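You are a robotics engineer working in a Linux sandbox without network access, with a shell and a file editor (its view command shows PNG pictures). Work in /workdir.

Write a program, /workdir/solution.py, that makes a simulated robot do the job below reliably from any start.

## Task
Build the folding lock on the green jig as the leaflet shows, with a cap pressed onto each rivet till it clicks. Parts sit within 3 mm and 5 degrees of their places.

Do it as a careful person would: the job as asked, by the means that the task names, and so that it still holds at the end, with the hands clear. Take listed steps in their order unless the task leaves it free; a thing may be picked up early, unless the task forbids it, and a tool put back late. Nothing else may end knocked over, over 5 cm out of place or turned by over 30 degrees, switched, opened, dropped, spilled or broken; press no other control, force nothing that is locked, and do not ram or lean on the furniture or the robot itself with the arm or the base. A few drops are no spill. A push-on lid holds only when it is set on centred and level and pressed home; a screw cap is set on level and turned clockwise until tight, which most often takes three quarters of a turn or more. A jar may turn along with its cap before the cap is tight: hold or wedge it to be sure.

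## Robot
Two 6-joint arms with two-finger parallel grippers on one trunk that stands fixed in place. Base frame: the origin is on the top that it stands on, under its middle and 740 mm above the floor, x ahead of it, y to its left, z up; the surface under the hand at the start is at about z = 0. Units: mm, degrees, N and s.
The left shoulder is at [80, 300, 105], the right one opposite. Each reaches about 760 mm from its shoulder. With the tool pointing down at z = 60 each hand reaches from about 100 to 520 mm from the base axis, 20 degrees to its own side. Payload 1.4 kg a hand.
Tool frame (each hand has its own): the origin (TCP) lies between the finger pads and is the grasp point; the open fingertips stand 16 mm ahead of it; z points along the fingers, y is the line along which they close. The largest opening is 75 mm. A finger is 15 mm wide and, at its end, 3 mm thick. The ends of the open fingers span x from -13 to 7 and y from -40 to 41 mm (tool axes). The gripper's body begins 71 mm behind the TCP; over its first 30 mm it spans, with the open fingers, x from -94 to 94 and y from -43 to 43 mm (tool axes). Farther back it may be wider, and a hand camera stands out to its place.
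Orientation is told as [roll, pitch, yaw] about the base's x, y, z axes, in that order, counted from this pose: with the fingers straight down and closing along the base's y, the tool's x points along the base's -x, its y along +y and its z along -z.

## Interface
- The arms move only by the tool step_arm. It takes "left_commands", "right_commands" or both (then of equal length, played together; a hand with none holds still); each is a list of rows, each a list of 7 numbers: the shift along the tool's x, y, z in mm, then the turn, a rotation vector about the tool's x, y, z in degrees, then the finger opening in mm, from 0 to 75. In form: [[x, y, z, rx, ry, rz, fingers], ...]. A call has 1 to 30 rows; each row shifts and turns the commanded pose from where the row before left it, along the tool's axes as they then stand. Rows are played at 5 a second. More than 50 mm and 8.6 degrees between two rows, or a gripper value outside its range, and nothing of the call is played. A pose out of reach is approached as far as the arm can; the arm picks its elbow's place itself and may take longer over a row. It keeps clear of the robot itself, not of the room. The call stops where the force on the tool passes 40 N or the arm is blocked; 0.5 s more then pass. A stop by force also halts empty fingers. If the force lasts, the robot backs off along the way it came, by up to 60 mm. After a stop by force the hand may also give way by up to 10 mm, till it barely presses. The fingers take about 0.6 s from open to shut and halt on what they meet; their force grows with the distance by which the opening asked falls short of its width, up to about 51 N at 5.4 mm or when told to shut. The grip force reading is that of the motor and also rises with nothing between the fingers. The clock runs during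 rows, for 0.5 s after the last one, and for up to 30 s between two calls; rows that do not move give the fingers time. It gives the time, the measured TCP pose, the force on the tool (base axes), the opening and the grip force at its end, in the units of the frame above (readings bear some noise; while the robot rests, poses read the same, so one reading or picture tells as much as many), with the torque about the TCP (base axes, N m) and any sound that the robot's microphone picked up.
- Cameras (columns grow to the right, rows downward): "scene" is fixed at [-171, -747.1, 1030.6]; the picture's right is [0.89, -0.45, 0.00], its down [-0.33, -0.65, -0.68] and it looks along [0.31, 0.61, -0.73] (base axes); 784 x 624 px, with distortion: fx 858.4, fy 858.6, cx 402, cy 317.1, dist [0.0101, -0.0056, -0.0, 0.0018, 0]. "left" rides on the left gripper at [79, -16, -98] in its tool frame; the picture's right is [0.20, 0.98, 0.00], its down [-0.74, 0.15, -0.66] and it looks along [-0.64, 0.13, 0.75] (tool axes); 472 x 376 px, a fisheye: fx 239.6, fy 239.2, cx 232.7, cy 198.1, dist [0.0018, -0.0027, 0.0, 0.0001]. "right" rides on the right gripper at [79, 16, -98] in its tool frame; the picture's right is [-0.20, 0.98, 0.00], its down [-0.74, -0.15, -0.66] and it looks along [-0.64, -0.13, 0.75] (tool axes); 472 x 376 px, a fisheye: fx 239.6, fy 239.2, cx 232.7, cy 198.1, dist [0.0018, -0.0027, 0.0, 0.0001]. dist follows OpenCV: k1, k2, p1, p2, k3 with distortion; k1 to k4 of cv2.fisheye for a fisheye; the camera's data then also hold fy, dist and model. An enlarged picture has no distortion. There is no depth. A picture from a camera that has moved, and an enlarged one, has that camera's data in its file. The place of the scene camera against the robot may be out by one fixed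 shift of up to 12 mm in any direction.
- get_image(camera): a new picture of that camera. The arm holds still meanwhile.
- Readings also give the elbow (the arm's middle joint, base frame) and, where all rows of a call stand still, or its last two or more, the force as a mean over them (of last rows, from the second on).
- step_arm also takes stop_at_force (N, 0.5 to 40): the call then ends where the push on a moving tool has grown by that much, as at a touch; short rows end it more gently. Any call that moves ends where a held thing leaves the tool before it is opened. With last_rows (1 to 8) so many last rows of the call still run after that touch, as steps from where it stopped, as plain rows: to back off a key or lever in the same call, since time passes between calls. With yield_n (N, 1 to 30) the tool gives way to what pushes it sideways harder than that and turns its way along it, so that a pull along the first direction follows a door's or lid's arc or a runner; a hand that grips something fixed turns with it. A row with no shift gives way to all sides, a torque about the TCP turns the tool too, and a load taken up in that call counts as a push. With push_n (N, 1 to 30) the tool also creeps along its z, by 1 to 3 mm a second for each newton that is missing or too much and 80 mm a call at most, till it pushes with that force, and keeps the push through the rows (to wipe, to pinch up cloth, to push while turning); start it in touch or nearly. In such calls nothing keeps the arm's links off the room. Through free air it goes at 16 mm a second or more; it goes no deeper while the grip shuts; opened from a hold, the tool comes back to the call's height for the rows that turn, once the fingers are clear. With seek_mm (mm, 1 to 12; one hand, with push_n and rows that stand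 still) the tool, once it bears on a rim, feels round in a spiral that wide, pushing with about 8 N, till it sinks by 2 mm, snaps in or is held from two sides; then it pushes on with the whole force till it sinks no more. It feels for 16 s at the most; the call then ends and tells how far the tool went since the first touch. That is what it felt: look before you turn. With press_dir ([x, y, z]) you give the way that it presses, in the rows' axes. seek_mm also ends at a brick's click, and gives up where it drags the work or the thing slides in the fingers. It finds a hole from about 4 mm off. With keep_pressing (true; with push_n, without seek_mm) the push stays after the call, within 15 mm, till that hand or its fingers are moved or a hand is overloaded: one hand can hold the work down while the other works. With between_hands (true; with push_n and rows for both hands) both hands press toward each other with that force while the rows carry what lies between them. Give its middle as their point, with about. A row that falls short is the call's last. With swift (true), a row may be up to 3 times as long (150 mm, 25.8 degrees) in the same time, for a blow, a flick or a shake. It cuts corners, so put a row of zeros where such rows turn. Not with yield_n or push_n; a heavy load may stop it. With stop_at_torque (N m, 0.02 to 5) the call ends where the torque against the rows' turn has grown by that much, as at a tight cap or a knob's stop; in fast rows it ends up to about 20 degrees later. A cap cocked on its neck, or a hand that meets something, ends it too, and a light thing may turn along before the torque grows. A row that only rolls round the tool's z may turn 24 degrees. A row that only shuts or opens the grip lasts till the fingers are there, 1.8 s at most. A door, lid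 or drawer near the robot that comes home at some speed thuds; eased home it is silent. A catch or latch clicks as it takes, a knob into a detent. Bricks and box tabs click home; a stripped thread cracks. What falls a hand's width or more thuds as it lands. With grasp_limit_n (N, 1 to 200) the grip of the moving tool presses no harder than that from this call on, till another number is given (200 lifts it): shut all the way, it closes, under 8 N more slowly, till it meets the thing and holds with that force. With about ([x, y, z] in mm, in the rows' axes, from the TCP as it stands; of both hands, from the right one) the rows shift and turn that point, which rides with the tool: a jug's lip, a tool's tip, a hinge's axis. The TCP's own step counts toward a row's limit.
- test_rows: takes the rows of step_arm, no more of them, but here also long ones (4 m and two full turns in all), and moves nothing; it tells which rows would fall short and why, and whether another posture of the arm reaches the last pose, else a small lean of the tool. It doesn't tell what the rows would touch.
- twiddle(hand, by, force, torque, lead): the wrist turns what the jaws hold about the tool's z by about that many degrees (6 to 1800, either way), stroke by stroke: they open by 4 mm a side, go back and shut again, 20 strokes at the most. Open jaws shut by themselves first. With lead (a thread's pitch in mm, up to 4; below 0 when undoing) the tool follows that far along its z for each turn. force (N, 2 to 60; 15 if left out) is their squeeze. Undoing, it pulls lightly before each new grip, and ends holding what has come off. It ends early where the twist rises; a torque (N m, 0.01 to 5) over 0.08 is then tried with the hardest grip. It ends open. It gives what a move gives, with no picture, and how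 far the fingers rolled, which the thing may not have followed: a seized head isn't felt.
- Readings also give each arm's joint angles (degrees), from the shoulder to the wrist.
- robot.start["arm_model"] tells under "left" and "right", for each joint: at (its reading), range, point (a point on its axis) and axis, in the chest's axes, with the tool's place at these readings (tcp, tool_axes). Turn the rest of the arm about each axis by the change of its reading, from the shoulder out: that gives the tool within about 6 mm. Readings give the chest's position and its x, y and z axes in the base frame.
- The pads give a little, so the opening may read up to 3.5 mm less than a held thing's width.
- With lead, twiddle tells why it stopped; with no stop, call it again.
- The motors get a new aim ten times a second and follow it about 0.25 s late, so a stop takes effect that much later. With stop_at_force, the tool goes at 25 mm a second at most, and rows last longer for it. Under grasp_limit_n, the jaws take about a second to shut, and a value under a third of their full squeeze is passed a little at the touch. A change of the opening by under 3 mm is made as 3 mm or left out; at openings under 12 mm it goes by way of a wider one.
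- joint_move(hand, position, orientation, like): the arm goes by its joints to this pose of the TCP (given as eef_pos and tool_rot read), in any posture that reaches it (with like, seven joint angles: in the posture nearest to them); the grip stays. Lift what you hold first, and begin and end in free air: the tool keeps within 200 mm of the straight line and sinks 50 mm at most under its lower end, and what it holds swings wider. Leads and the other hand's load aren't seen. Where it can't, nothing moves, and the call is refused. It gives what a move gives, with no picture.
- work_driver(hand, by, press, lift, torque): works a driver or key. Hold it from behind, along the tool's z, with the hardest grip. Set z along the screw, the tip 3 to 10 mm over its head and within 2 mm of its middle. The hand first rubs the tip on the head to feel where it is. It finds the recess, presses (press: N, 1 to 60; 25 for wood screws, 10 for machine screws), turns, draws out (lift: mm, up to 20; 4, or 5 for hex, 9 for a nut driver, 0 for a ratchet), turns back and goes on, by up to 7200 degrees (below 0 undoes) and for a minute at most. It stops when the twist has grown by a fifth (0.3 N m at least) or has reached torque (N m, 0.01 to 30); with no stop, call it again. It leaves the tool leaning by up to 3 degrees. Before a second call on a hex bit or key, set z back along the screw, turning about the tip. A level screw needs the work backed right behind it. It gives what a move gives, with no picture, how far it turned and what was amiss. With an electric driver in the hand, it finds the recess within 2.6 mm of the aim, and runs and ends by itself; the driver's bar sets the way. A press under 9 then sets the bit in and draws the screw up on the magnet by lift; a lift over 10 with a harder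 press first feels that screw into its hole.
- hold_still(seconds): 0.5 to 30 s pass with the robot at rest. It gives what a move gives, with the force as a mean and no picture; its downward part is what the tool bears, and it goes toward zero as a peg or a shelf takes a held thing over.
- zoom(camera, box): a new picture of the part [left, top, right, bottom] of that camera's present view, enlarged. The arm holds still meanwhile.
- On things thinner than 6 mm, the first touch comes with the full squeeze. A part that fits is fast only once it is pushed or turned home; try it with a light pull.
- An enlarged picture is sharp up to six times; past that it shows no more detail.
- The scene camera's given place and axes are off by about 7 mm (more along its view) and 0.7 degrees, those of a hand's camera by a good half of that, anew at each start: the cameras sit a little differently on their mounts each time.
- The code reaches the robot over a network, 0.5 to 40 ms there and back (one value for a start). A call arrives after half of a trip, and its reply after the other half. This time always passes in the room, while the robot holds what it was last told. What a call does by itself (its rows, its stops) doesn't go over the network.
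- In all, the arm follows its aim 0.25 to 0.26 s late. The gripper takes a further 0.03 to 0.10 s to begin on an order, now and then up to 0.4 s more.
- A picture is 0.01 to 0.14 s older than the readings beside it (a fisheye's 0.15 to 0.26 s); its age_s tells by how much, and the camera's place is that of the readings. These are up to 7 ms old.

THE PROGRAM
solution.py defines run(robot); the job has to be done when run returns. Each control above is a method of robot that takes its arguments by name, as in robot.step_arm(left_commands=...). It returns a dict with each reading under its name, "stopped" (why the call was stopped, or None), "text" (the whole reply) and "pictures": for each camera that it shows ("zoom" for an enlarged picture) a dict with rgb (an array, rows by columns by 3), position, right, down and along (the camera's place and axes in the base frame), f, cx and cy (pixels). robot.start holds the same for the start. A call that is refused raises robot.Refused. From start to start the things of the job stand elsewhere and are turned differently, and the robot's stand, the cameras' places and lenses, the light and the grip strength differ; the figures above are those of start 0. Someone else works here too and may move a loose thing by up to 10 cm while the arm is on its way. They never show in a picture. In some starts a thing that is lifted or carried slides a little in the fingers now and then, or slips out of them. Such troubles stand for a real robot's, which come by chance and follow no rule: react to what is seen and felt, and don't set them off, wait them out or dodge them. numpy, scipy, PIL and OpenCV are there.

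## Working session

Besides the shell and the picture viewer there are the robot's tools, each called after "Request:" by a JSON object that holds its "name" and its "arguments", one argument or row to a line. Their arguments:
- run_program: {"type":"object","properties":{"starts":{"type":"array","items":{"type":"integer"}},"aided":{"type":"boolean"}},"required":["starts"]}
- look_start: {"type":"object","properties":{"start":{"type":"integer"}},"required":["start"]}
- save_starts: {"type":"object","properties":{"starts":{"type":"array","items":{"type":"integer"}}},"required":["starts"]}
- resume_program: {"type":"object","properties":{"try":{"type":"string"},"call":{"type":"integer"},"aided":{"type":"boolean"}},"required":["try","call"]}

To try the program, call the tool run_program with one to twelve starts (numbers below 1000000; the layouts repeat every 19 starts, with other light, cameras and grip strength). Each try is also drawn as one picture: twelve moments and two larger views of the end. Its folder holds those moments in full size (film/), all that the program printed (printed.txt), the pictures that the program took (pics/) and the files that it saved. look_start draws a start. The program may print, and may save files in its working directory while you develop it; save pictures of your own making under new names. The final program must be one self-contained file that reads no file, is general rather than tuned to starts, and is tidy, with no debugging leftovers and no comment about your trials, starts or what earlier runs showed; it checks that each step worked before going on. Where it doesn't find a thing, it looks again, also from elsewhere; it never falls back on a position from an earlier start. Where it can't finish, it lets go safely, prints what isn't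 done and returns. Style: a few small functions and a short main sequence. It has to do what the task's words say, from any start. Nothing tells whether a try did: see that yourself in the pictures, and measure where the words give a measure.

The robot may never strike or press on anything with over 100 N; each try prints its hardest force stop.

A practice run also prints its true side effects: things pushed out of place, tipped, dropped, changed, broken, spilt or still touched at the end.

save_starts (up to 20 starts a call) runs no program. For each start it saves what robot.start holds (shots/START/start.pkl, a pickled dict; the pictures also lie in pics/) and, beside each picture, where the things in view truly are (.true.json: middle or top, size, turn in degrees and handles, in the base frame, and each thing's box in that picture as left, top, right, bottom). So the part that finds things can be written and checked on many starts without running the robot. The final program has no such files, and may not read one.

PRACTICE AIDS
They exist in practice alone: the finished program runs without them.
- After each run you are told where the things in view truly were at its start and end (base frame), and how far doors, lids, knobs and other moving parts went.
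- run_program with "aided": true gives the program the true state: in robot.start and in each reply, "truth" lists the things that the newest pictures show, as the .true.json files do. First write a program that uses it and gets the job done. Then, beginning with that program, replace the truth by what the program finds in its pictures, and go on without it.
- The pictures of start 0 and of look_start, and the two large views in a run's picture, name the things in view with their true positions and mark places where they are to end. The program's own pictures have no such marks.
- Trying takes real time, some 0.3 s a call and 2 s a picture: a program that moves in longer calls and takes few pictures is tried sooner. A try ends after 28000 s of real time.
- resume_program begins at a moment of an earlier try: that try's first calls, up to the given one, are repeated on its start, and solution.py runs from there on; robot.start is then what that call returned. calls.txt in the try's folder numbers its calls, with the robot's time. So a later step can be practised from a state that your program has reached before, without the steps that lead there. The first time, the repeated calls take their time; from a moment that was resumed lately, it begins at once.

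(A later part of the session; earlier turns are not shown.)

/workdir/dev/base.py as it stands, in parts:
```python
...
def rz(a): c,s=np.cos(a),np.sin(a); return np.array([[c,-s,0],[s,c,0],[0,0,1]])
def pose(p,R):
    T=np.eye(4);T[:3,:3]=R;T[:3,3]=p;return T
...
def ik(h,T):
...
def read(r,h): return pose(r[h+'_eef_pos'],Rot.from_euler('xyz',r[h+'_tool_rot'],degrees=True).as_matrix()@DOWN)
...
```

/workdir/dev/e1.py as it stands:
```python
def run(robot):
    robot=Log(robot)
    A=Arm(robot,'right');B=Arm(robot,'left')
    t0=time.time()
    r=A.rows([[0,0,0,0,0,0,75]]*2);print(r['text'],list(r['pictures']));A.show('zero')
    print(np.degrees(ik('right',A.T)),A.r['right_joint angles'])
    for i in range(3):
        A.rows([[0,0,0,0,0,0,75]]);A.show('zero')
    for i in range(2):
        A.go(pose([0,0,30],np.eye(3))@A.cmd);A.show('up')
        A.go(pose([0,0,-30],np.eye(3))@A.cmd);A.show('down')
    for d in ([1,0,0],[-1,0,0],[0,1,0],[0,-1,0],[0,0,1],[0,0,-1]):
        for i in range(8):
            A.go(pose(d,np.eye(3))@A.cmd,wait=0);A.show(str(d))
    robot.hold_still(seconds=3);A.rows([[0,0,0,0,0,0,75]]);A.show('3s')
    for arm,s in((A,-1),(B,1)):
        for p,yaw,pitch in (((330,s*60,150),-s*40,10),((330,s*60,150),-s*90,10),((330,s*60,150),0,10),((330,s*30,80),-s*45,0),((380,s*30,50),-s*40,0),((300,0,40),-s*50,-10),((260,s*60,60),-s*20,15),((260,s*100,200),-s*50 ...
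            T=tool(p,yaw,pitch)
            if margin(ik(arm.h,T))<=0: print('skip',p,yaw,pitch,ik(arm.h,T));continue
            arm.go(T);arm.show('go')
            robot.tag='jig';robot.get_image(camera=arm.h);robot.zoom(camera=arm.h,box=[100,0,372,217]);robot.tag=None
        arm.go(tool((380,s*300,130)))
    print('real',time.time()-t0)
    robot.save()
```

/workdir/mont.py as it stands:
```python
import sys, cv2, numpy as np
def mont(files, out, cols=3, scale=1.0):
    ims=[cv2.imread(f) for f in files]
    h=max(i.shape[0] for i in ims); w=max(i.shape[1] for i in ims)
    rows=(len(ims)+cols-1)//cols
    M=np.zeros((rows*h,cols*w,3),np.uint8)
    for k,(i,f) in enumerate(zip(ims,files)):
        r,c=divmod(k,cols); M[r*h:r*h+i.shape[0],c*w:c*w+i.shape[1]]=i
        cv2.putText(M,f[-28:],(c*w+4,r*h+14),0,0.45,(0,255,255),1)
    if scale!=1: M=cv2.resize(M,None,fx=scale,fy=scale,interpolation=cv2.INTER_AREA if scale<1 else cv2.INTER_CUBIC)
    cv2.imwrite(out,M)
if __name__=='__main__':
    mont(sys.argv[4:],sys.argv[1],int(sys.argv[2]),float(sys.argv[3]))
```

Request:
{"name": "run_program", "arguments": {
  "starts": [17]
}}

```text
start 17: the program crashed; ended at 3 s after 4 calls; force stops 0; side effects: none; picture: runs/003_start17/film.png
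truly, at the start (base frame, mm): green link jig middle [305.0, 65.0, 19.0], turned -90.0 degrees; steel rivet middle [265.0, -215.0, 22.0], turned -136.0 degrees; steel rivet middle [221.0, -293.0, 22.0], turned 44.0 degrees; steel rivet middle [424.0, -173.0, 22.0], turned -116.0 degrees; steel rivet middle [219.0, -218.0, 22.0], turned -4.0 degrees; steel rivet middle [271.0, -300.0, 22.0], turned 93.0 degrees; black link middle [205.0, 385.0, 21.0], turned -90.0 degrees; black link middle [253.0, 385.0, 21.0], turned -90.0 degrees; black link middle [301.0, 385.0, 21.0], turned -90.0 degrees; black link middle [349.0, 385.0, 21.0], turned -90.0 degrees; black link middle [397.0, 385.0, 21.0], turned -90.0 degrees; black link middle [445.0, 385.0, 21.0], turned -90.0 degrees; orange lock head middle [433.0, -261.0, 24.0], turned -89.0 degrees; orange rivet cap middle [330.0, -151.0, 6.0], turned 172.0 degrees; orange rivet cap middle [234.0, -172.0, 15.0], turned 160.0 degrees; orange rivet cap middle [337.0, -339.0, 15.0], turned 15.0 degrees
truly, at the end (base frame, mm): green link jig middle [305.0, 65.0, 19.0], turned -90.0 degrees; steel rivet middle [265.0, -215.0, 22.0], turned -136.0 degrees; steel rivet middle [221.0, -293.0, 22.0], turned 44.0 degrees; steel rivet middle [424.0, -173.0, 22.0], turned -116.0 degrees; steel rivet middle [219.0, -218.0, 22.0], turned -4.0 degrees; steel rivet middle [271.0, -300.0, 22.0], turned 93.0 degrees; black link middle [205.0, 385.0, 21.0], turned -90.0 degrees; black link middle [253.0, 385.0, 21.0], turned -90.0 degrees; black link middle [301.0, 385.0, 21.0], turned -90.0 degrees; black link middle [349.0, 385.0, 21.0], turned -90.0 degrees; black link middle [397.0, 385.0, 21.0], turned -90.0 degrees; black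 link middle [445.0, 385.0, 21.0], turned -90.0 degrees; orange lock head middle [433.0, -261.0, 24.0], turned -89.0 degrees; orange rivet cap middle [330.0, -151.0, 6.0], turned 172.0 degrees; orange rivet cap middle [234.0, -172.0, 15.0], turned 160.0 degrees; orange rivet cap middle [337.0, -339.0, 15.0], turned 15.0 degrees
t: 1.0
left_eef_pos: [397.5, 296.4, 113.2]
left_tool_rot: [-0.3, 1.3, -0.1]
left_contact_force: [-0.2, 0.4, -0.4]
left_mean force: [-0.03, 0.13, 0.17]
left_moment: [0.02, 0.02, 0.02]
left_opening: 75.0
left_grip_force: 0.1
left_joint angles: [0.4, 25.7, 0.0, 75.9, 79.7, 89.7, 0.4]
left_elbow: [194.9, 298.9, 343.0]
right_eef_pos: [397.2, -297.0, 120.3]
right_tool_rot: [0.1, 1.8, -0.5]
right_contact_force: [0.5, -0.7, -0.1]
right_mean force: [-0.26, 0.15, 0.15]
right_moment: [-0.02, 0.03, 0.03]
right_opening: 75.0
right_grip_force: 0.0
right_joint angles: [0.3, 26.4, 0.0, 73.4, 82.1, 89.9, 0.8]
right_elbow: [197.1, -298.9, 341.9]
right joints allow a turn about the tool's z of: [120.0, -120.0]
chest position: [-0.1, -0.2, 105.2]
chest axes: [[1.0, 0.0, 0.0], [0.0, 1.0, 0.0], [0.0, 0.0, 1.0]] []
zero t 1.0 pos [ 397.2 -297.   120.3] err [0.  0.2 0.  0.  0.  0. ] F [0.5, -0.7, -0.1] open 75.0 0.0 dq [ 0.03  0.   -0.    0.    0.   -0.03]
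[ 0.34 26.33 73.46 82.01  0.13 -0.84] [0.3, 26.4, 0.0, 73.4, 82.1, 89.9, 0.8]
zero t 1.7 pos [ 397.2 -297.   120.3] err [0.  0.2 0.  0.  0.  0. ] F [0.3, 0.0, 0.5] open 75.0 0.0 dq [ 0.03  0.   -0.    0.    0.   -0.03]
zero t 2.4 pos [ 397.2 -297.   120.3] err [0.  0.2 0.  0.  0.  0. ] F [0.3, 0.0, 0.4] open 75.0 0.0 dq [ 0.03  0.   -0.    0.    0.   -0.03]
zero t 3.1 pos [ 397.2 -297.   120.3] err [0.  0.2 0.  0.  0.  0. ] F [-0.4, 0.0, 0.8] open 75.0 0.0 dq [ 0.03  0.   -0.    0.    0.   -0.03]
Traceback (most recent call last):
  File "solution.py", line 80, in run
    A.go(pose([0,0,30],np.eye(3))@A.cmd);A.show('up')
    ~~~~^^^^^^^^^^^^^^^^^^^^^^^^^^^^^^^^
  File "solution.py", line 60, in go
    assert margin(b)>0,(margin(b),b)
           ^^^^^^^^^^^
AssertionError: (np.float64(-1.396966047165949), array([ 0.01,  0.48,  1.13,  1.56,  0.  , -0.01]))
```

```bash
cd /workdir; ls runs; cat runs/003*/printed.txt; ls runs/003*/pics | wc -l; ls runs/003*/pics | head -20
```

```text
002_start17
003_start17
t: 1.0
left_eef_pos: [397.5, 296.4, 113.2]
left_tool_rot: [-0.3, 1.3, -0.1]
left_contact_force: [-0.2, 0.4, -0.4]
left_mean force: [-0.03, 0.13, 0.17]
left_moment: [0.02, 0.02, 0.02]
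left_opening: 75.0
left_grip_force: 0.1
left_joint angles: [0.4, 25.7, 0.0, 75.9, 79.7, 89.7, 0.4]
left_elbow: [194.9, 298.9, 343.0]
right_eef_pos: [397.2, -297.0, 120.3]
right_tool_rot: [0.1, 1.8, -0.5]
right_contact_force: [0.5, -0.7, -0.1]
right_mean force: [-0.26, 0.15, 0.15]
right_moment: [-0.02, 0.03, 0.03]
right_opening: 75.0
right_grip_force: 0.0
right_joint angles: [0.3, 26.4, 0.0, 73.4, 82.1, 89.9, 0.8]
right_elbow: [197.1, -298.9, 341.9]
right joints allow a turn about the tool's z of: [120.0, -120.0]
chest position: [-0.1, -0.2, 105.2]
chest axes: [[1.0, 0.0, 0.0], [0.0, 1.0, 0.0], [0.0, 0.0, 1.0]] []
zero t 1.0 pos [ 397.2 -297.   120.3] err [0.  0.2 0.  0.  0.  0. ] F [0.5, -0.7, -0.1] open 75.0 0.0 dq [ 0.03  0.   -0.    0.    0.   -0.03]
[ 0.34 26.33 73.46 82.01  0.13 -0.84] [0.3, 26.4, 0.0, 73.4, 82.1, 89.9, 0.8]
zero t 1.7 pos [ 397.2 -297.   120.3] err [0.  0.2 0.  0.  0.  0. ] F [0.3, 0.0, 0.5] open 75.0 0.0 dq [ 0.03  0.   -0.    0.    0.   -0.03]
zero t 2.4 pos [ 397.2 -297.   120.3] err [0.  0.2 0.  0.  0.  0. ] F [0.3, 0.0, 0.4] open 75.0 0.0 dq [ 0.03  0.   -0.    0.    0.   -0.03]
zero t 3.1 pos [ 397.2 -297.   120.3] err [0.  0.2 0.  0.  0.  0. ] F [-0.4, 0.0, 0.8] open 75.0 0.0 dq [ 0.03  0.   -0.    0.    0.   -0.03]
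Traceback (most recent call last):
  File "solution.py", line 80, in run
    A.go(pose([0,0,30],np.eye(3))@A.cmd);A.show('up')
    ~~~~^^^^^^^^^^^^^^^^^^^^^^^^^^^^^^^^
  File "solution.py", line 60, in go
    assert margin(b)>0,(margin(b),b)
           ^^^^^^^^^^^
AssertionError: (np.float64(-1.396966047165949), array([ 0.01,  0.48,  1.13,  1.56,  0.  , -0.01]))
6
000_left.json
000_left.png
000_right.json
000_right.png
000_scene.json
000_scene.png
```

```bash
cd /workdir; python3 - <<'E'
s=open('dev/e1.py').read()
s=s.replace("pose([0,0,30],","pose([0,0,-33],").replace("pose([0,0,-30],","pose([0,0,33],").replace("print(r['text'],list(r['pictures']));","")
s=s.replace("((260,s*100,200),-s*50,0)","((260,s*100,200),-s*50,-25)").replace("((330,s*60,150),0,10)","((330,s*60,130),0,0)").replace("150),-s*40,10)","130),-s*40,0)").replace("150),-s*90,10)","130),-s*90,0)")
open('dev/e1.py','w').write(s)
E
cat dev/base.py dev/e1.py > solution.py
```

```text
(no output)
```

Request:
{"name": "run_program", "arguments": {
  "starts": [17],
  "aided": true
}}

```text
start 17: the program ran to its end; ended at 93 s after 114 calls; force stops 0; side effects: none; picture: runs/004_start17/film.png
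truly, at the start (base frame, mm): green link jig middle [305.0, 65.0, 19.0], turned -90.0 degrees; steel rivet middle [265.0, -215.0, 22.0], turned -136.0 degrees; steel rivet middle [221.0, -293.0, 22.0], turned 44.0 degrees; steel rivet middle [424.0, -173.0, 22.0], turned -116.0 degrees; steel rivet middle [219.0, -218.0, 22.0], turned -4.0 degrees; steel rivet middle [271.0, -300.0, 22.0], turned 93.0 degrees; black link middle [205.0, 385.0, 21.0], turned -90.0 degrees; black link middle [253.0, 385.0, 21.0], turned -90.0 degrees; black link middle [301.0, 385.0, 21.0], turned -90.0 degrees; black link middle [349.0, 385.0, 21.0], turned -90.0 degrees; black link middle [397.0, 385.0, 21.0], turned -90.0 degrees; black link middle [445.0, 385.0, 21.0], turned -90.0 degrees; orange lock head middle [433.0, -261.0, 24.0], turned -89.0 degrees; orange rivet cap middle [330.0, -151.0, 6.0], turned 172.0 degrees; orange rivet cap middle [234.0, -172.0, 15.0], turned 160.0 degrees; orange rivet cap middle [337.0, -339.0, 15.0], turned 15.0 degrees
truly, at the end (base frame, mm): green link jig middle [305.0, 65.0, 19.0], turned -90.0 degrees; steel rivet middle [265.0, -215.0, 22.0], turned -136.0 degrees; steel rivet middle [221.0, -293.0, 22.0], turned 44.0 degrees; steel rivet middle [147.0, -353.0, 7.0], turned 97.0 degrees; steel rivet middle [424.0, -173.0, 22.0], turned -116.0 degrees; steel rivet middle [219.0, -218.0, 22.0], turned -4.0 degrees; steel rivet middle [271.0, -300.0, 22.0], turned 93.0 degrees; black link middle [205.0, 385.0, 21.0], turned -90.0 degrees; black link middle [253.0, 385.0, 21.0], turned -90.0 degrees; black link middle [301.0, 385.0, 21.0], turned -90.0 degrees; black link middle [349.0, 385.0, 21.0], turned -90.0 degrees; black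 link middle [397.0, 385.0, 21.0], turned -90.0 degrees; black link middle [445.0, 385.0, 21.0], turned -90.0 degrees; orange lock head middle [433.0, -261.0, 24.0], turned -89.0 degrees; orange rivet cap middle [330.0, -151.0, 6.0], turned 172.0 degrees; orange rivet cap middle [234.0, -172.0, 15.0], turned 160.0 degrees
3  0.3 -0.4] F [1.5, 1.4, -0.7] open 75.0 0.0 dq [-0.07  0.52 -0.38  0.28  0.01 -0.33]
go t 56.0 pos [329.6 -60.  130.4] err [-0.4  0.   0.4  0.1 -0.1  0.5] F [-1.8, -1.1, -0.8] open 75.0 0.0 dq [ 0.07 -0.16  0.13 -0.11  0.02  0.43]
go t 58.4 pos [331.  -31.7  81.7] err [ 1.   -1.7   1.7   0.07 -0.07 -0.1 ] F [-2.5, -3.2, -1.2] open 75.0 0.1 dq [-0.27 -0.24 -0.02  0.16  0.    0.17]
go t 59.6 pos [380.1 -32.8  51.2] err [ 0.1  -2.8   1.2   0.13 -0.15  0.  ] F [-3.3, -2.6, -0.4] open 75.0 0.1 dq [-0.27 -0.8   1.09 -0.49  0.    0.27]
go t 61.0 pos [301.4  -0.4  38.9] err [ 1.4  -0.4  -1.1   0.04  0.35  0.05] F [2.9, 5.1, 0.8] open 75.0 0.0 dq [-0.32  0.36 -0.28  0.11  0.36  0.31]
go t 63.1 pos [259.2 -60.4  61.5] err [-0.8  -0.4   1.5  -0.15 -0.16  0.15] F [-1.5, -1.2, -0.9] open 75.0 0.1 dq [ 0.15 -0.26  0.02  0.22 -0.21 -0.05]
go t 65.7 pos [ 259.2 -100.3  199. ] err [-0.8  -0.3  -1.    0.08  0.41  0.07] F [3.1, 2.5, 3.6] open 75.0 0.0 dq [-0.16 -0.01  0.19  0.06  0.41  0.06]
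go t 67.5 pos [328.9 -59.3 130.4] err [-1.1   0.7   0.4   0.06 -0.08  0.3 ] F [-2.4, -1.2, -0.6] open 75.0 0.0 dq [ 0.21 -0.19  0.19 -0.1  -0.    0.09]
go t 72.6 pos [330.2  58.1 129.2] err [ 0.2  -1.9  -0.8  -0.33 -0.24 -0.  ] F [-1.9, 2.0, -1.0] open 75.0 0.0 dq [-0.15 -0.1   0.27 -0.57 -0.09  0.15]
go t 75.2 pos [330.6  59.8 129. ] err [ 0.6 -0.2 -1.   0.2  0.   0.3] F [2.9, -2.8, 0.6] open 75.0 0.2 dq [ 0.01  0.31 -0.2   0.03  0.14  0.29]
go t 79.2 pos [330.2  58.8 130.7] err [ 0.2 -1.2  0.7 -0.  -0.3 -0.5] F [-1.7, 1.0, -0.7] open 75.0 0.1 dq [-0.24  0.06 -0.31  0.01  0.18 -0.26]
go t 81.7 pos [331.5  31.1  80.7] err [1.5  1.1  0.7  0.14 0.   0.5 ] F [0.3, 0.5, 0.7] open 75.0 0.1 dq [ 0.26  0.19 -0.45  0.36  0.1   0.24]
go t 82.8 pos [378.7  28.7  52. ] err [-1.3  -1.3   2.   -0.04 -0.36 -0.1 ] F [-3.1, 2.1, -0.4] open 75.0 0.0 dq [-0.31 -0.44  0.26 -0.12  0.2   0.21]
go t 84.2 pos [299.8  -0.8  37.3] err [-0.2  -0.8  -2.7   0.29  0.12 -0.08] F [2.3, -2.6, 0.3] open 75.0 0.0 dq [-0.14  0.53 -0.15 -0.07  0.1   0.04]
go t 86.4 pos [260.4  59.5  60.2] err [ 0.4  -0.5   0.2   0.29 -0.32 -0.5 ] F [-1.0, 1.1, -0.9] open 75.0 0.0 dq [-0.28  0.17 -0.38  0.2   0.47 -0.11]
go t 89.0 pos [260.2  99.6 198.6] err [ 0.2  -0.4  -1.4   0.15  0.13  0.2 ] F [1.5, 0.8, 0.5] open 75.0 0.1 dq [-0.07  0.18  0.13 -0.12  0.13  0.24]
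go t 90.7 pos [327.9  60.1 131.2] err [-2.1   0.1   1.2  -0.21 -0.09 -0.3 ] F [-6.7, 6.1, -3.4] open 75.0 0.0 dq [-0.18 -0.63  0.66 -0.23 -0.1  -0.12]
real 83.63182377815247
```

```bash
cd /workdir; head -62 runs/004*/printed.txt | cut -c1-190;  ls runs/004*/pics | head -20
```

```text
zero t 1.0 pos [ 397.2 -297.   120.3] err [0.  0.2 0.  0.  0.  0. ] F [0.5, -0.7, -0.1] open 75.0 0.0 dq [ 0.03  0.   -0.    0.    0.   -0.03]
[ 0.34 26.33 73.46 82.01  0.13 -0.84] [0.3, 26.4, 0.0, 73.4, 82.1, 89.9, 0.8]
zero t 1.7 pos [ 397.2 -297.   120.3] err [0.  0.2 0.  0.  0.  0. ] F [0.3, 0.0, 0.5] open 75.0 0.0 dq [ 0.03  0.   -0.    0.    0.   -0.03]
zero t 2.4 pos [ 397.2 -297.   120.3] err [0.  0.2 0.  0.  0.  0. ] F [0.3, 0.0, 0.4] open 75.0 0.0 dq [ 0.03  0.   -0.    0.    0.   -0.03]
zero t 3.1 pos [ 397.2 -297.   120.3] err [0.  0.2 0.  0.  0.  0. ] F [-0.4, 0.0, 0.8] open 75.0 0.0 dq [ 0.03  0.   -0.    0.    0.   -0.03]
up t 4.3 pos [ 396.9 -297.3   87.1] err [-0.3 -0.1 -0.2  0.   0.1 -0. ] F [0.7, -0.7, 0.9] open 75.0 0.1 dq [-0.02  0.03  0.02  0.05  0.    0.02]
down t 5.4 pos [ 397.4 -297.5  119.9] err [ 0.2 -0.3 -0.4  0.   0.   0. ] F [-1.6, -0.1, -0.5] open 75.0 0.0 dq [-0.04  0.04  0.03 -0.07 -0.    0.04]
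up t 6.5 pos [ 397.7 -297.    89.1] err [0.5 0.2 1.8 0.  0.  0. ] F [1.4, -0.3, 0.7] open 75.0 0.1 dq [ 0.03  0.09 -0.55  0.45  0.   -0.03]
down t 7.7 pos [ 396.1 -296.4  118.4] err [-1.1  0.8 -1.9  0.   0.3 -0. ] F [-0.3, -1.1, -0.7] open 75.0 0.1 dq [ 0.12  0.    0.49 -0.19  0.01 -0.12]
[1, 0, 0] t 8.4 pos [ 397.2 -297.   120.1] err [-1.   0.2 -0.2  0.   0.   0. ] F [-1.5, -0.2, -0.1] open 75.0 0.0 dq [ 0.03 -0.25  0.42 -0.16  0.   -0.03]
[1, 0, 0] t 9.1 pos [ 398.  -296.7  120.6] err [-1.2  0.5  0.3 -0.  -0.1 -0. ] F [-2.3, -0.6, -1.6] open 75.0 0.1 dq [ 0.08 -0.4   0.5  -0.2   0.   -0.08]
[1, 0, 0] t 9.8 pos [ 400.1 -296.9  121.2] err [-0.1  0.3  0.9 -0.  -0.1 -0. ] F [-2.4, -0.1, -1.2] open 75.0 0.1 dq [ 0.04 -0.11 -0.06  0.07 -0.   -0.04]
[1, 0, 0] t 10.6 pos [ 401.2 -297.2  120.7] err [ 0.   0.   0.4 -0.  -0.2 -0.1] F [-2.8, -0.2, -0.7] open 75.0 0.1 dq [-0.01 -0.2   0.17 -0.17 -0.   -0.09]
[1, 0, 0] t 11.3 pos [ 402.7 -296.6  121.4] err [ 0.5  0.6  1.1 -0.  -0.3  0. ] F [2.8, 0.2, 1.5] open 75.0 0.1 dq [ 0.09 -0.16 -0.07 -0.07 -0.   -0.09]
[1, 0, 0] t 12.0 pos [ 403.1 -296.7  121. ] err [-0.1  0.5  0.7 -0.  -0.1 -0. ] F [-1.9, -0.2, -1.1] open 75.0 0.1 dq [ 0.07 -0.12 -0.01  0.02  0.   -0.07]
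[1, 0, 0] t 12.7 pos [ 404.4 -297.   120.7] err [ 0.2  0.2  0.4 -0.  -0.1 -0.1] F [-2.2, 0.4, -0.9] open 75.0 0.2 dq [ 0.02 -0.05 -0.04 -0.01  0.   -0.12]
[1, 0, 0] t 13.5 pos [ 405.5 -297.3  121.4] err [ 0.3 -0.1  1.1 -0.  -0.1 -0.1] F [-1.6, -0.2, -1.2] open 75.0 0.0 dq [-0.03 -0.   -0.27  0.17  0.   -0.07]
[-1, 0, 0] t 14.2 pos [ 405.5 -297.1  121.4] err [ 1.3  0.1  1.1 -0.  -0.2 -0.1] F [1.7, 0.1, 1.2] open 75.0 0.0 dq [ 0.    0.15 -0.51  0.17  0.   -0.1 ]
[-1, 0, 0] t 14.9 pos [ 403.4 -297.   119.4] err [ 0.2  0.2 -0.9  0.   0.3 -0. ] F [1.7, -0.6, -0.3] open 75.0 0.0 dq [ 0.03  0.35 -0.25  0.2   0.01 -0.03]
[-1, 0, 0] t 15.6 pos [ 402.8 -297.1  118.7] err [ 0.6  0.1 -1.6  0.   0.3 -0.1] F [1.9, 0.7, 0.4] open 75.0 0.1 dq [-0.    0.44 -0.22  0.09  0.01 -0.1 ]
[-1, 0, 0] t 16.4 pos [ 401.8 -296.9  119.4] err [ 0.6  0.3 -0.9  0.   0.3 -0. ] F [2.2, -0.2, 0.9] open 75.0 0.1 dq [ 0.04  0.45 -0.4   0.25  0.01 -0.04]
[-1, 0, 0] t 17.1 pos [ 400.8 -297.1  119.1] err [ 0.6  0.1 -1.2  0.   0.4 -0.1] F [1.8, 0.4, 1.3] open 75.0 0.0 dq [-0.    0.55 -0.45  0.31  0.01 -0.1 ]
[-1, 0, 0] t 17.8 pos [ 399.8 -297.   119.9] err [ 0.6  0.2 -0.4  0.   0.3 -0.1] F [2.9, 0.5, -0.4] open 75.0 0.1 dq [ 0.01  0.46 -0.52  0.36  0.01 -0.11]
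[-1, 0, 0] t 18.6 pos [ 398.7 -296.7  119.4] err [ 0.5  0.5 -0.9  0.   0.2  0. ] F [8.3, -0.5, 1.2] open 75.0 0.0 dq [ 0.07  0.32 -0.22  0.1   0.01 -0.07]
[-1, 0, 0] t 19.3 pos [ 397.2 -297.3  118.9] err [ 0.  -0.1 -1.4  0.   0.3 -0.1] F [4.1, 0.6, 0.8] open 75.0 0.0 dq [-0.03  0.28 -0.04  0.05  0.01 -0.07]
[0, 1, 0] t 20.0 pos [ 396.9 -296.5  118.5] err [-0.3 -0.3 -1.8  0.   0.4  0. ] F [2.8, -0.8, 1.1] open 75.0 0.2 dq [-0.05  0.31  0.04  0.05  0.    0.05]
[0, 1, 0] t 20.7 pos [ 397.1 -295.6  118.9] err [-0.1 -0.4 -1.4  0.   0.3 -0. ] F [5.7, -0.3, 2.0] open 75.0 0.2 dq [-0.06  0.26  0.    0.04  0.    0.06]
[0, 1, 0] t 21.4 pos [ 397.2 -295.6  118.7] err [ 0.  -1.4 -1.6  0.   0.3 -0. ] F [1.9, -0.9, 0.6] open 75.0 0.0 dq [-0.21  0.28  0.02  0.   -0.    0.21]
[0, 1, 0] t 22.2 pos [ 397.2 -294.4  118.6] err [ 0.  -1.2 -1.7  0.   0.3 -0. ] F [1.3, 0.1, 0.2] open 75.0 0.1 dq [-0.18  0.28  0.04 -0.02  0.    0.18]
[0, 1, 0] t 22.9 pos [ 396.7 -293.1  118.7] err [-0.5 -0.9 -1.6  0.   0.4  0. ] F [-0.3, -0.2, -0.8] open 75.0 0.0 dq [-0.14  0.26  0.07  0.07  0.01  0.14]
[0, 1, 0] t 23.6 pos [ 396.6 -291.7  118.9] err [-0.6 -0.5 -1.4  0.   0.4  0.1] F [1.0, -0.8, -0.7] open 75.0 0.1 dq [-0.06  0.24  0.06  0.11  0.01  0.16]
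[0, 1, 0] t 24.4 pos [ 397.  -290.2  118.4] err [-0.2  0.  -1.9  0.   0.3  0.1] F [2.6, 0.1, 1.0] open 75.0 0.0 dq [ 0.01  0.23  0.16 -0.09  0.01  0.09]
[0, 1, 0] t 25.1 pos [ 396.6 -289.7  118.6] err [-0.6 -0.5 -1.7  0.   0.5  0.1] F [-5.7, -0.5, -2.9] open 75.0 0.1 dq [-0.07  0.33  0.    0.16  0.01  0.17]
[0, -1, 0] t 25.8 pos [ 396.9 -289.8  119.1] err [-0.3  0.4 -1.2  0.   0.3  0.1] F [-0.9, -0.9, -1.7] open 75.0 0.0 dq [0.07 0.22 0.02 0.07 0.01 0.03]
[0, -1, 0] t 26.6 pos [ 397.2 -291.3  119.4] err [ 0.  -0.1 -0.9  0.   0.2  0. ] F [4.2, -0.4, 1.0] open 75.0 0.1 dq [-0.02  0.19 -0.03  0.04  0.01  0.02]
[0, -1, 0] t 27.3 pos [ 396.9 -291.6  119.8] err [-0.3  0.6 -0.5 -0.1  0.3  0. ] F [-1.1, 1.4, 0.1] open 75.0 0.0 dq [ 0.13  0.23 -0.16  0.23 -0.09 -0.13]
[0, -1, 0] t 28.0 pos [ 397.2 -292.2  119.9] err [ 0.   1.  -0.4  0.   0.2  0. ] F [1.4, 0.7, 0.3] open 75.0 0.1 dq [ 0.15  0.2  -0.17  0.16  0.01 -0.15]
[0, -1, 0] t 28.7 pos [ 397.  -293.5  119.5] err [-0.2  0.7 -0.8  0.   0.3 -0. ] F [0.4, 0.2, -0.2] open 75.0 0.0 dq [ 0.1   0.25 -0.12  0.17  0.01 -0.1 ]
[0, -1, 0] t 29.4 pos [ 396.9 -294.9  119.6] err [-0.3  0.3 -0.7  0.   0.3 -0.1] F [1.6, 0.3, -0.2] open 75.0 0.1 dq [ 0.03  0.22 -0.1   0.18  0.01 -0.13]
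[0, -1, 0] t 30.2 pos [ 396.9 -294.9  119.6] err [-0.3  1.3 -0.7  0.   0.3 -0.1] F [2.1, 1.1, -0.2] open 75.0 0.1 dq [ 0.18  0.22 -0.11  0.18  0.02 -0.28]
[0, -1, 0] t 30.9 pos [ 397.4 -296.9  119.7] err [ 0.2  0.3 -0.6  0.   0.3 -0.1] F [-3.1, 1.1, -2.0] open 75.0 0.1 dq [ 0.03  0.35 -0.31  0.26  0.01 -0.13]
[0, 0, 1] t 31.6 pos [ 397.3 -296.7  120.2] err [ 0.1  0.5 -1.1  0.   0.3 -0.1] F [-1.0, 1.1, -1.1] open 75.0 0.1 dq [ 0.06  0.31 -0.15  0.13  0.01 -0.16]
[0, 0, 1] t 32.4 pos [ 397.  -296.9  120. ] err [-0.2  0.3 -2.3  0.   0.3 -0.1] F [-0.7, 0.9, -1.6] open 75.0 0.1 dq [ 0.03  0.22  0.27 -0.19  0.01 -0.13]
[0, 0, 1] t 33.1 pos [ 397.2 -296.8  122.5] err [ 0.   0.4 -0.8  0.   0.2 -0.1] F [-0.7, 0.6, -0.4] open 75.0 0.1 dq [ 0.05  0.19 -0.06  0.07  0.01 -0.14]
[0, 0, 1] t 33.8 pos [ 397.3 -296.8  122.5] err [ 0.1  0.4 -1.8  0.   0.2 -0.1] F [-0.5, -0.3, 0.5] open 75.0 0.0 dq [ 0.05  0.19  0.17 -0.16  0.01 -0.14]
[0, 0, 1] t 34.5 pos [ 397.  -296.6  123.8] err [-0.2  0.6 -1.5  0.   0.2 -0.1] F [-1.4, -0.4, -0.5] open 75.0 0.1 dq [ 0.07  0.12  0.2  -0.13  0.01 -0.17]
[0, 0, 1] t 35.3 pos [ 396.9 -296.9  125.4] err [-0.3  0.3 -0.9  0.   0.2 -0.1] F [0.8, 0.7, -0.5] open 75.0 0.1 dq [ 0.03  0.11  0.09  0.    0.01 -0.13]
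[0, 0, 1] t 36.0 pos [ 397.  -296.9  126. ] err [-0.2  0.3 -1.3  0.   0.2 -0.1] F [-1.2, 0.5, -1.1] open 75.0 0.2 dq [ 0.03  0.12  0.15 -0.08  0.01 -0.13]
[0, 0, 1] t 36.7 pos [ 397.1 -296.9  127.2] err [-0.1  0.3 -1.1  0.   0.2 -0.1] F [-0.5, -0.1, -0.7] open 75.0 0.1 dq [ 0.03  0.15  0.07 -0.02  0.01 -0.13]
[0, 0, -1] t 37.4 pos [ 397.2 -296.8  126.8] err [ 0.   0.4 -0.5  0.   0.1 -0.1] F [3.6, 0.1, 1.8] open 75.0 0.1 dq [ 0.05  0.09  0.    0.01  0.01 -0.15]
[0, 0, -1] t 38.2 pos [ 397.1 -296.9  126.7] err [-0.1  0.3  0.4  0.   0.2 -0.1] F [0.0, -0.2, 0.5] open 75.0 0.1 dq [ 0.03  0.19 -0.33  0.34  0.01 -0.13]
[0, 0, -1] t 38.9 pos [ 397.6 -296.7  126.6] err [ 0.4  0.5  1.3  0.   0.1 -0.1] F [-0.8, -0.1, 0.0] open 75.0 0.0 dq [ 0.06  0.24 -0.62  0.49  0.01 -0.16]
[0, 0, -1] t 39.6 pos [ 397.3 -296.6  124.6] err [0.1 0.6 0.3 0.  0.2 0. ] F [1.7, -0.1, 0.9] open 75.0 0.1 dq [ 0.09  0.24 -0.38  0.34  0.01 -0.09]
[0, 0, -1] t 40.3 pos [ 397.3 -296.4  123.1] err [ 0.1  0.8 -0.2  0.   0.2  0. ] F [2.0, -0.6, -0.1] open 75.0 0.1 dq [ 0.12  0.23 -0.25  0.22  0.01 -0.12]
[0, 0, -1] t 41.1 pos [ 397.4 -296.9  122.5] err [ 0.2  0.3  0.2  0.   0.1 -0.1] F [1.4, 0.0, 0.2] open 75.0 0.1 dq [ 0.03  0.16 -0.26  0.2   0.01 -0.13]
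[0, 0, -1] t 41.9 pos [ 396.6 -297.2  120.5] err [-0.6  0.  -0.8  0.   0.4 -0.1] F [-4.2, 1.4, -1.7] open 75.0 0.1 dq [-0.01  0.25 -0.1   0.25  0.01 -0.08]
[0, 0, -1] t 42.7 pos [ 396.7 -296.9  119.3] err [-0.5  0.3 -1.   0.   0.4 -0.1] F [-5.7, 0.6, -3.2] open 75.0 0.0 dq [ 0.03  0.27 -0.08  0.21  0.01 -0.13]
3s t 47.0 pos [ 396.9 -296.7  119.4] err [-0.3  0.5 -0.9  0.   0.3 -0. ] F [-0.2, -0.3, -0.3] open 75.0 0.1 dq [ 0.07  0.22 -0.05  0.13  0.01 -0.07]
go t 49.5 pos [329.1 -59.8 130.9] err [-0.9   0.2   0.9   0.01  0.14  0.1 ] F [-1.7, -1.5, -1.4] open 75.0 0.2 dq [ 0.07 -0.   -0.19  0.29  0.1   0.03]
go t 52.1 pos [330.3 -60.  128.5] err [ 0.3  0.  -1.5 -0.3  0.3 -0.4] F [1.5, 1.4, -0.7] open 75.0 0.0 dq [-0.07  0.52 -0.38  0.28  0.01 -0.33]
go t 56.0 pos [329.6 -60.  130.4] err [-0.4  0.   0.4  0.1 -0.1  0.5] F [-1.8, -1.1, -0.8] open 75.0 0.0 dq [ 0.07 -0.16  0.13 -0.11  0.02  0.43]
go t 58.4 pos [331.  -31.7  81.7] err [ 1.   -1.7   1.7   0.07 -0.07 -0.1 ] F [-2.5, -3.2, -1.2] open 75.0 0.1 dq [-0.27 -0.24 -0.02  0.16  0.    0.17]
000_left.json
000_left.png
000_right.json
000_right.png
000_scene.json
000_scene.png
069_right.json
069_right.png
070_zoom.json
070_zoom.png
073_right.json
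073_right.png
074_zoom.json
074_zoom.png
076_right.json
076_right.png
077_zoom.json
077_zoom.png
080_right.json
080_right.png
```

```bash
cd /workdir/runs/004*/pics; python3 ../../../mont.py ../../../tmp/m1.png 4 1 $(ls *.png | grep -v ^000 | sed -n 1,16p)
```

```text
(no output)
```

View /workdir/tmp/m1.png

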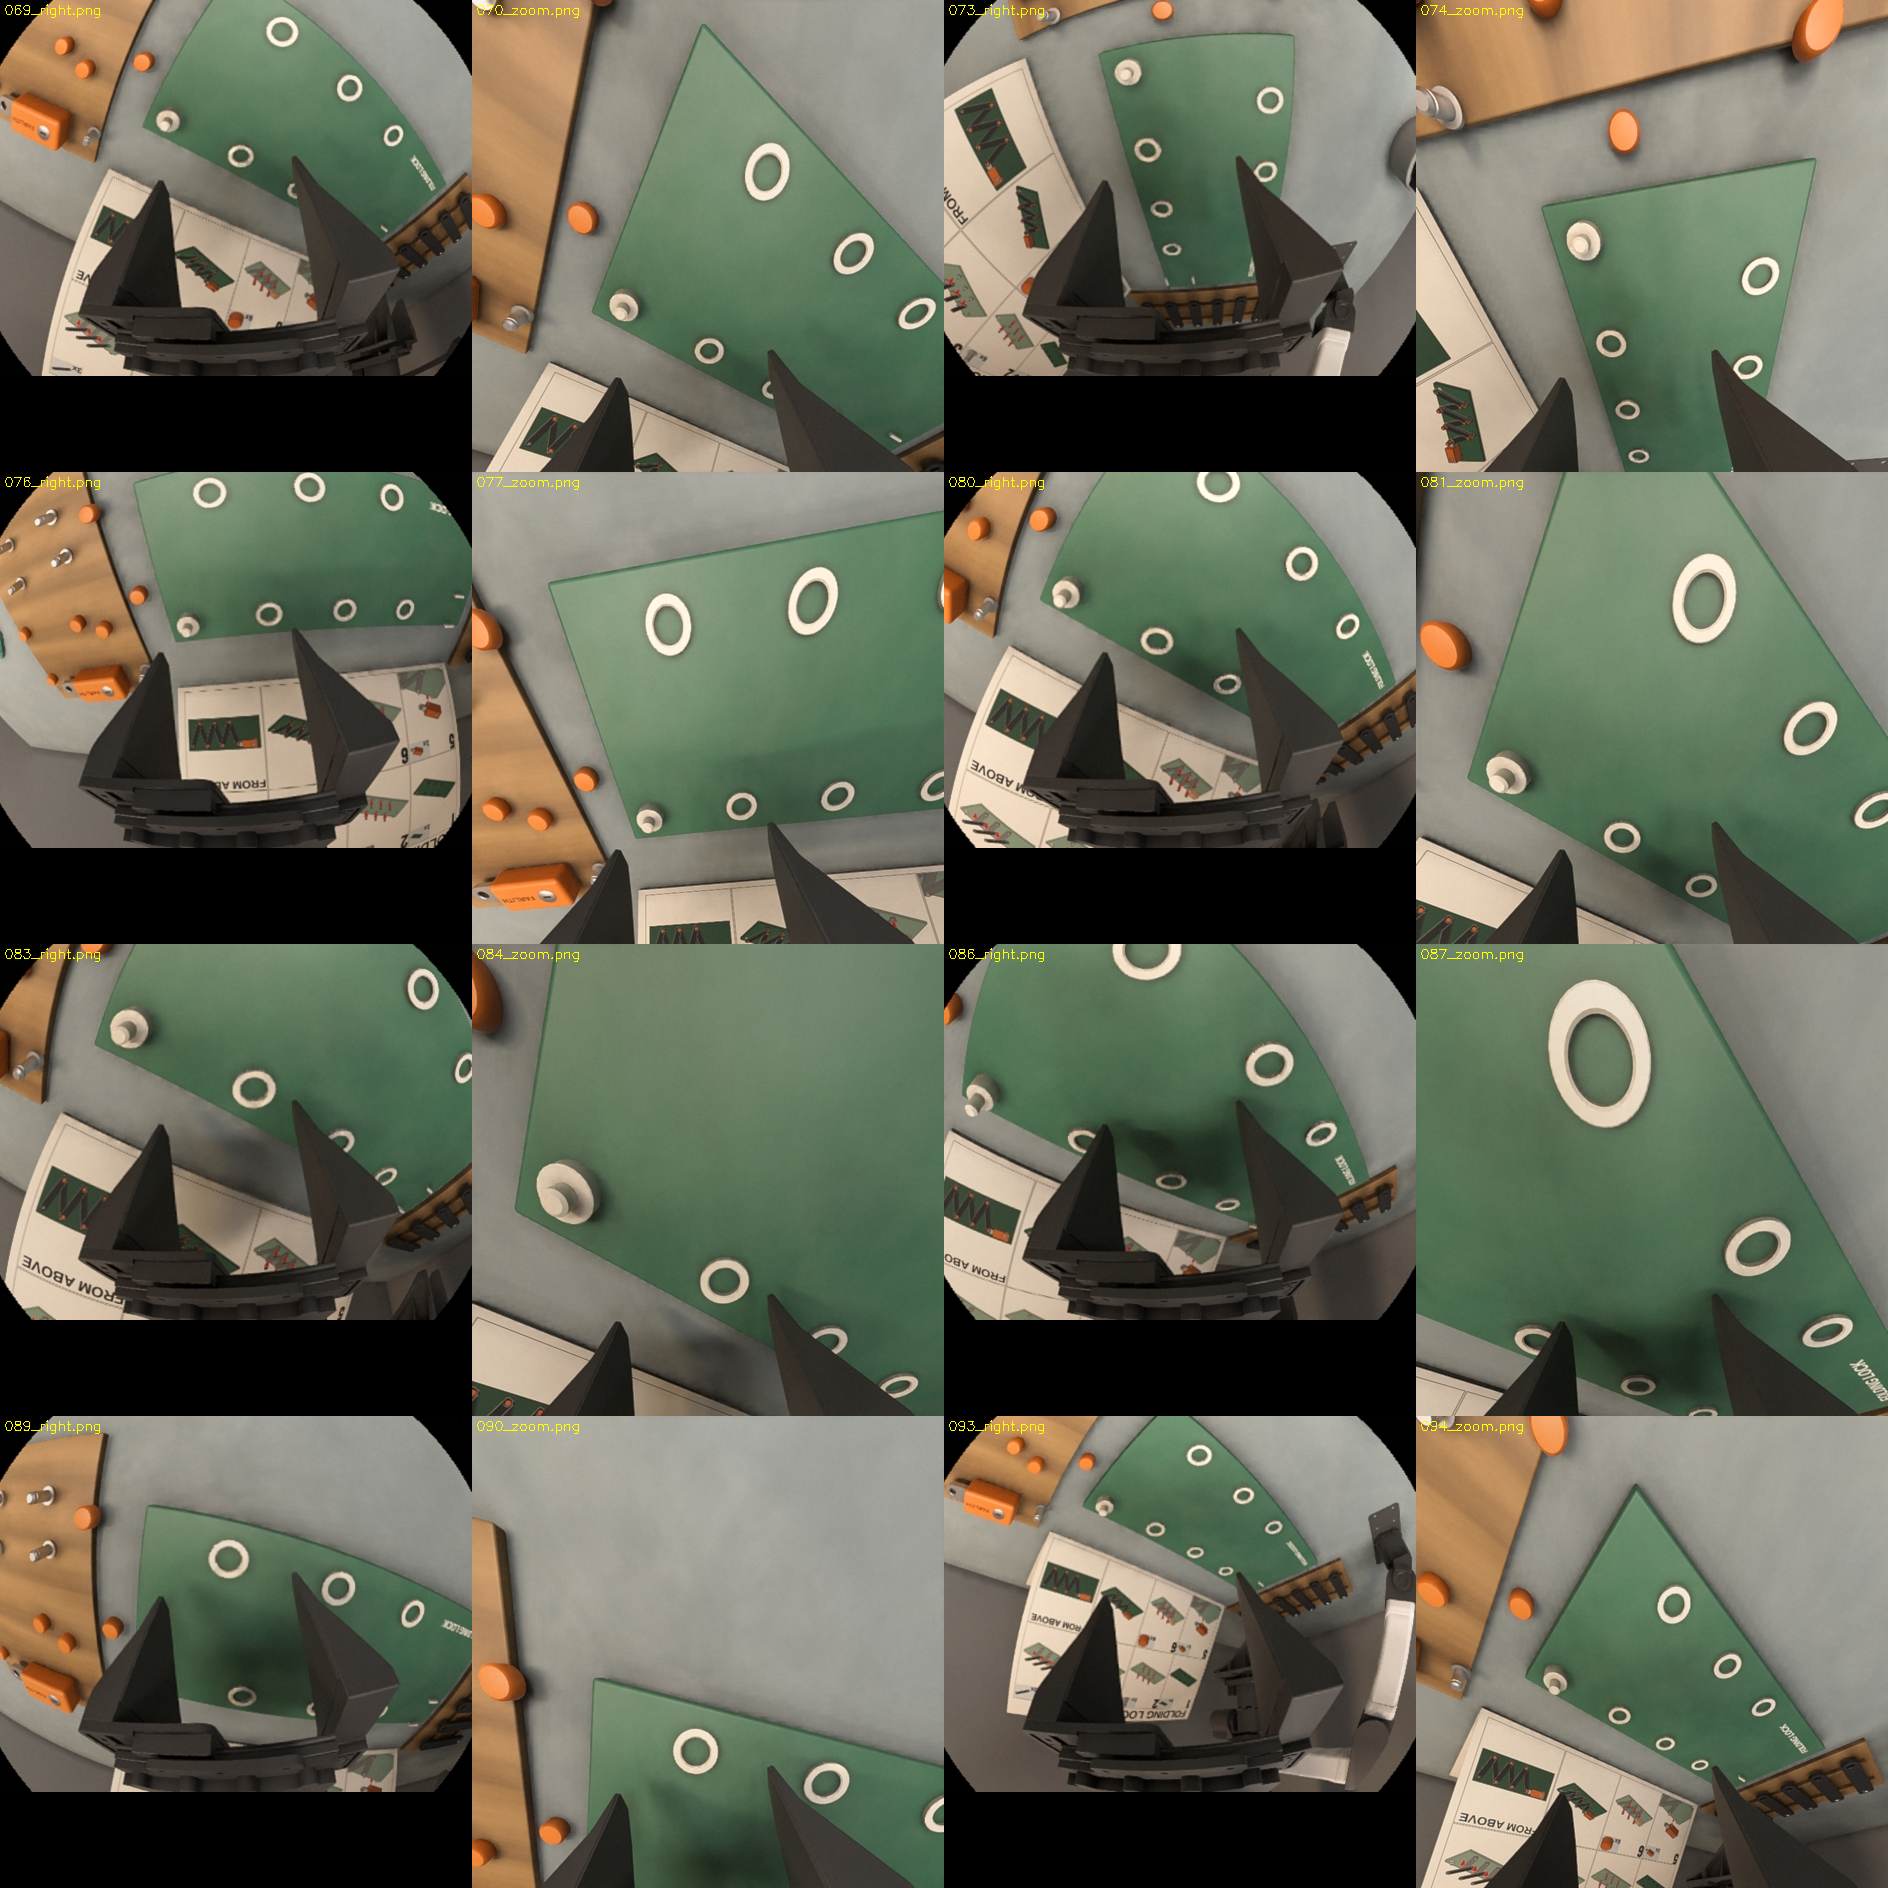

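```bash
cd /workdir; cat > dev/vis0.py <<'E'
import json,glob,os,sys,pickle
sys.path.insert(0,'/workdir/dev')
from base import *
from scipy.optimize import least_squares
class View:
    def __init__(s,pic,T=None):
        s.pic=pic;s.rgb=pic['rgb'];s.f=pic['f'];s.fy=pic.get('fy',s.f);s.cx=pic['cx'];s.cy=pic['cy'];s.model=pic.get('model');s.dist=pic.get('dist')
        R=np.array([pic['right'],pic['down'],pic['along']]).T;U,_,V=np.linalg.svd(R)
        s.read=pose(pic['position'],U@V);s.T=s.read.copy() if T is None else T
    def project(s,P,T=None):
        T=s.T if T is None else T
        c=(np.asarray(P,float)-T[:3,3])@T[:3,:3];x,y,z=c[...,0],c[...,1],c[...,2]
        if s.model=='fisheye':
            r=np.hypot(x,y)+1e-12;t=np.arctan2(r,z);k=s.dist;t2=t*t
            d=t*(1+t2*(k[0]+t2*(k[1]+t2*(k[2]+t2*k[3]))))/r;x,y=x*d,y*d
        else:
            z=np.maximum(z,1e-3);x,y=x/z,y/z
            if s.model=='radial':
                k1,k2,p1,p2,k3=s.dist;r=x*x+y*y;d=1+r*(k1+r*(k2+r*k3))
                x,y=x*d+2*p1*x*y+p2*(r+2*x*x),y*d+p1*(r+2*y*y)+2*p2*x*y
        return np.stack([x*s.f+s.cx,y*s.fy+s.cy],-1)
    def bearing(s,uv):
        uv=np.asarray(uv,float);x=(uv[...,0]-s.cx)/s.f;y=(uv[...,1]-s.cy)/s.fy
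        if s.model=='fisheye':
            d=np.hypot(x,y)+1e-12;t=d.copy();k=s.dist
            for _ in range(5): t2=t*t;t=d/(1+t2*(k[0]+t2*(k[1]+t2*(k[2]+t2*k[3]))))
            return np.stack([x/d*np.sin(t),y/d*np.sin(t),np.cos(t)],-1)
        v=np.stack([x,y,np.ones_like(x)],-1);return v/np.linalg.norm(v,axis=-1,keepdims=True)
    def hit(s,uv,z):
        d=s.bearing(uv)@s.T[:3,:3].T;p=s.T[:3,3];return p+d*((z-p[2])/d[...,2:])
    def top(s,c,half,res,z,img=None,interp=cv2.INTER_LINEAR):
        n=int(half/res);g=np.arange(-n,n+1)*res
        P=np.stack(np.broadcast_arrays(c[0]+g[None,:],c[1]+g[:,None],z),-1)
        uv=s.project(P).astype(np.float32)
        return cv2.remap(s.rgb if img is None else img,uv[...,0],uv[...,1],interp),P
def load(f):
    d=json.load(open(f[:-4]+'.json'));d['rgb']=cv2.imread(f)[...,::-1].copy();v=View(d);v.name=f;return v
E
cat > an2.py <<'E'
from dev.vis0 import *
run=sys.argv[1]; jig=[float(x) for x in sys.argv[2:5]]
log=pickle.load(open(run+'/log.pkl','rb'))
RINGS=np.array([[-73.5+40.5*i,61.5 if i%2==0 else -59.5,13.5] for i in range(6)])
J=pose([jig[0],jig[1],0],rz(np.radians(jig[2])))
W=RINGS@J[:3,:3].T+J[:3,3]
def tmpl(res):
    n=int(17/res);g=np.arange(-n,n+1)*res;r=np.hypot(g[None],g[:,None])
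    return (np.clip((13-r)/res+.5,0,1)*np.clip((r-8.5)/res+.5,0,1)).astype(np.float32)
def find(v,c,half,res=0.25):
    im,P=v.top(c,half+17,res,c[2]);w=im[...,0].astype(np.float32)
    t=tmpl(res);m=cv2.matchTemplate(w,t,cv2.TM_CCOEFF_NORMED);_,s,_,(i,j)=cv2.minMaxLoc(m)
    if i==0 or j==0 or i==m.shape[1]-1 or j==m.shape[0]-1: return None,0
    di=.5*(m[j,i-1]-m[j,i+1])/(m[j,i-1]+m[j,i+1]-2*m[j,i]);dj=.5*(m[j-1,i]-m[j+1,i])/(m[j-1,i]+m[j+1,i]-2*m[j,i])
    return P[j+t.shape[0]//2,i+t.shape[1]//2]+[di*res,dj*res,0],s
def mv(T,x): return pose(T[:3,3]+x[:3],Rot.from_rotvec(x[3:6],degrees=True).as_matrix()@T[:3,:3])
obs=[];last=None
for i,(n,k,r,tag) in enumerate(log):
    if n=='step_arm': last=r
    if n=='get_image':
        h=k['camera'];v=load(f'{run}/pics/{i:03d}_{h}.png')
        for half,thr in((25,.7),(5,.8),(2,.85)):
            F=[(j,*find(v,W[j],half)) for j in range(6)];F=[(j,v.project(p)) for j,p,s in F if s>thr]
            if len(F)<2: break
            f=lambda x: np.r_[np.concatenate([v.project(W[j],mv(v.read,x))-u for j,u in F]),x[:3]/100,x[3:]/30]
            o=least_squares(f,np.zeros(6));v.T=mv(v.read,o.x)
        T=read(last,h)
        print(i,h,len(F),o.x,'res %.2f'%np.sqrt(np.mean(o.fun[:-6]**2)),'mount',(np.linalg.inv(T)@v.read)[:3,3],np.degrees(ik(h,T)))
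        obs.append((h,T,v.read,F,i))
pickle.dump(obs,open('tmp/obs.pkl','wb'))
E
python3 an2.py runs/004_start17 305 65 -90
```

```text
Traceback (most recent call last):
  File "/workdir/an2.py", line 21, in <module>
    h=k['camera'];v=load(f'{run}/pics/{i:03d}_{h}.png')
                    ~~~~^^^^^^^^^^^^^^^^^^^^^^^^^^^^^^^
  File "/workdir/dev/vis0.py", line 37, in load
    d=json.load(open(f[:-4]+'.json'));d['rgb']=cv2.imread(f)[...,::-1].copy();v=View(d);v.name=f;return v
                ~~~~^^^^^^^^^^^^^^^^
FileNotFoundError: [Errno 2] No such file or directory: 'runs/004_start17/pics/060_right.json'
```

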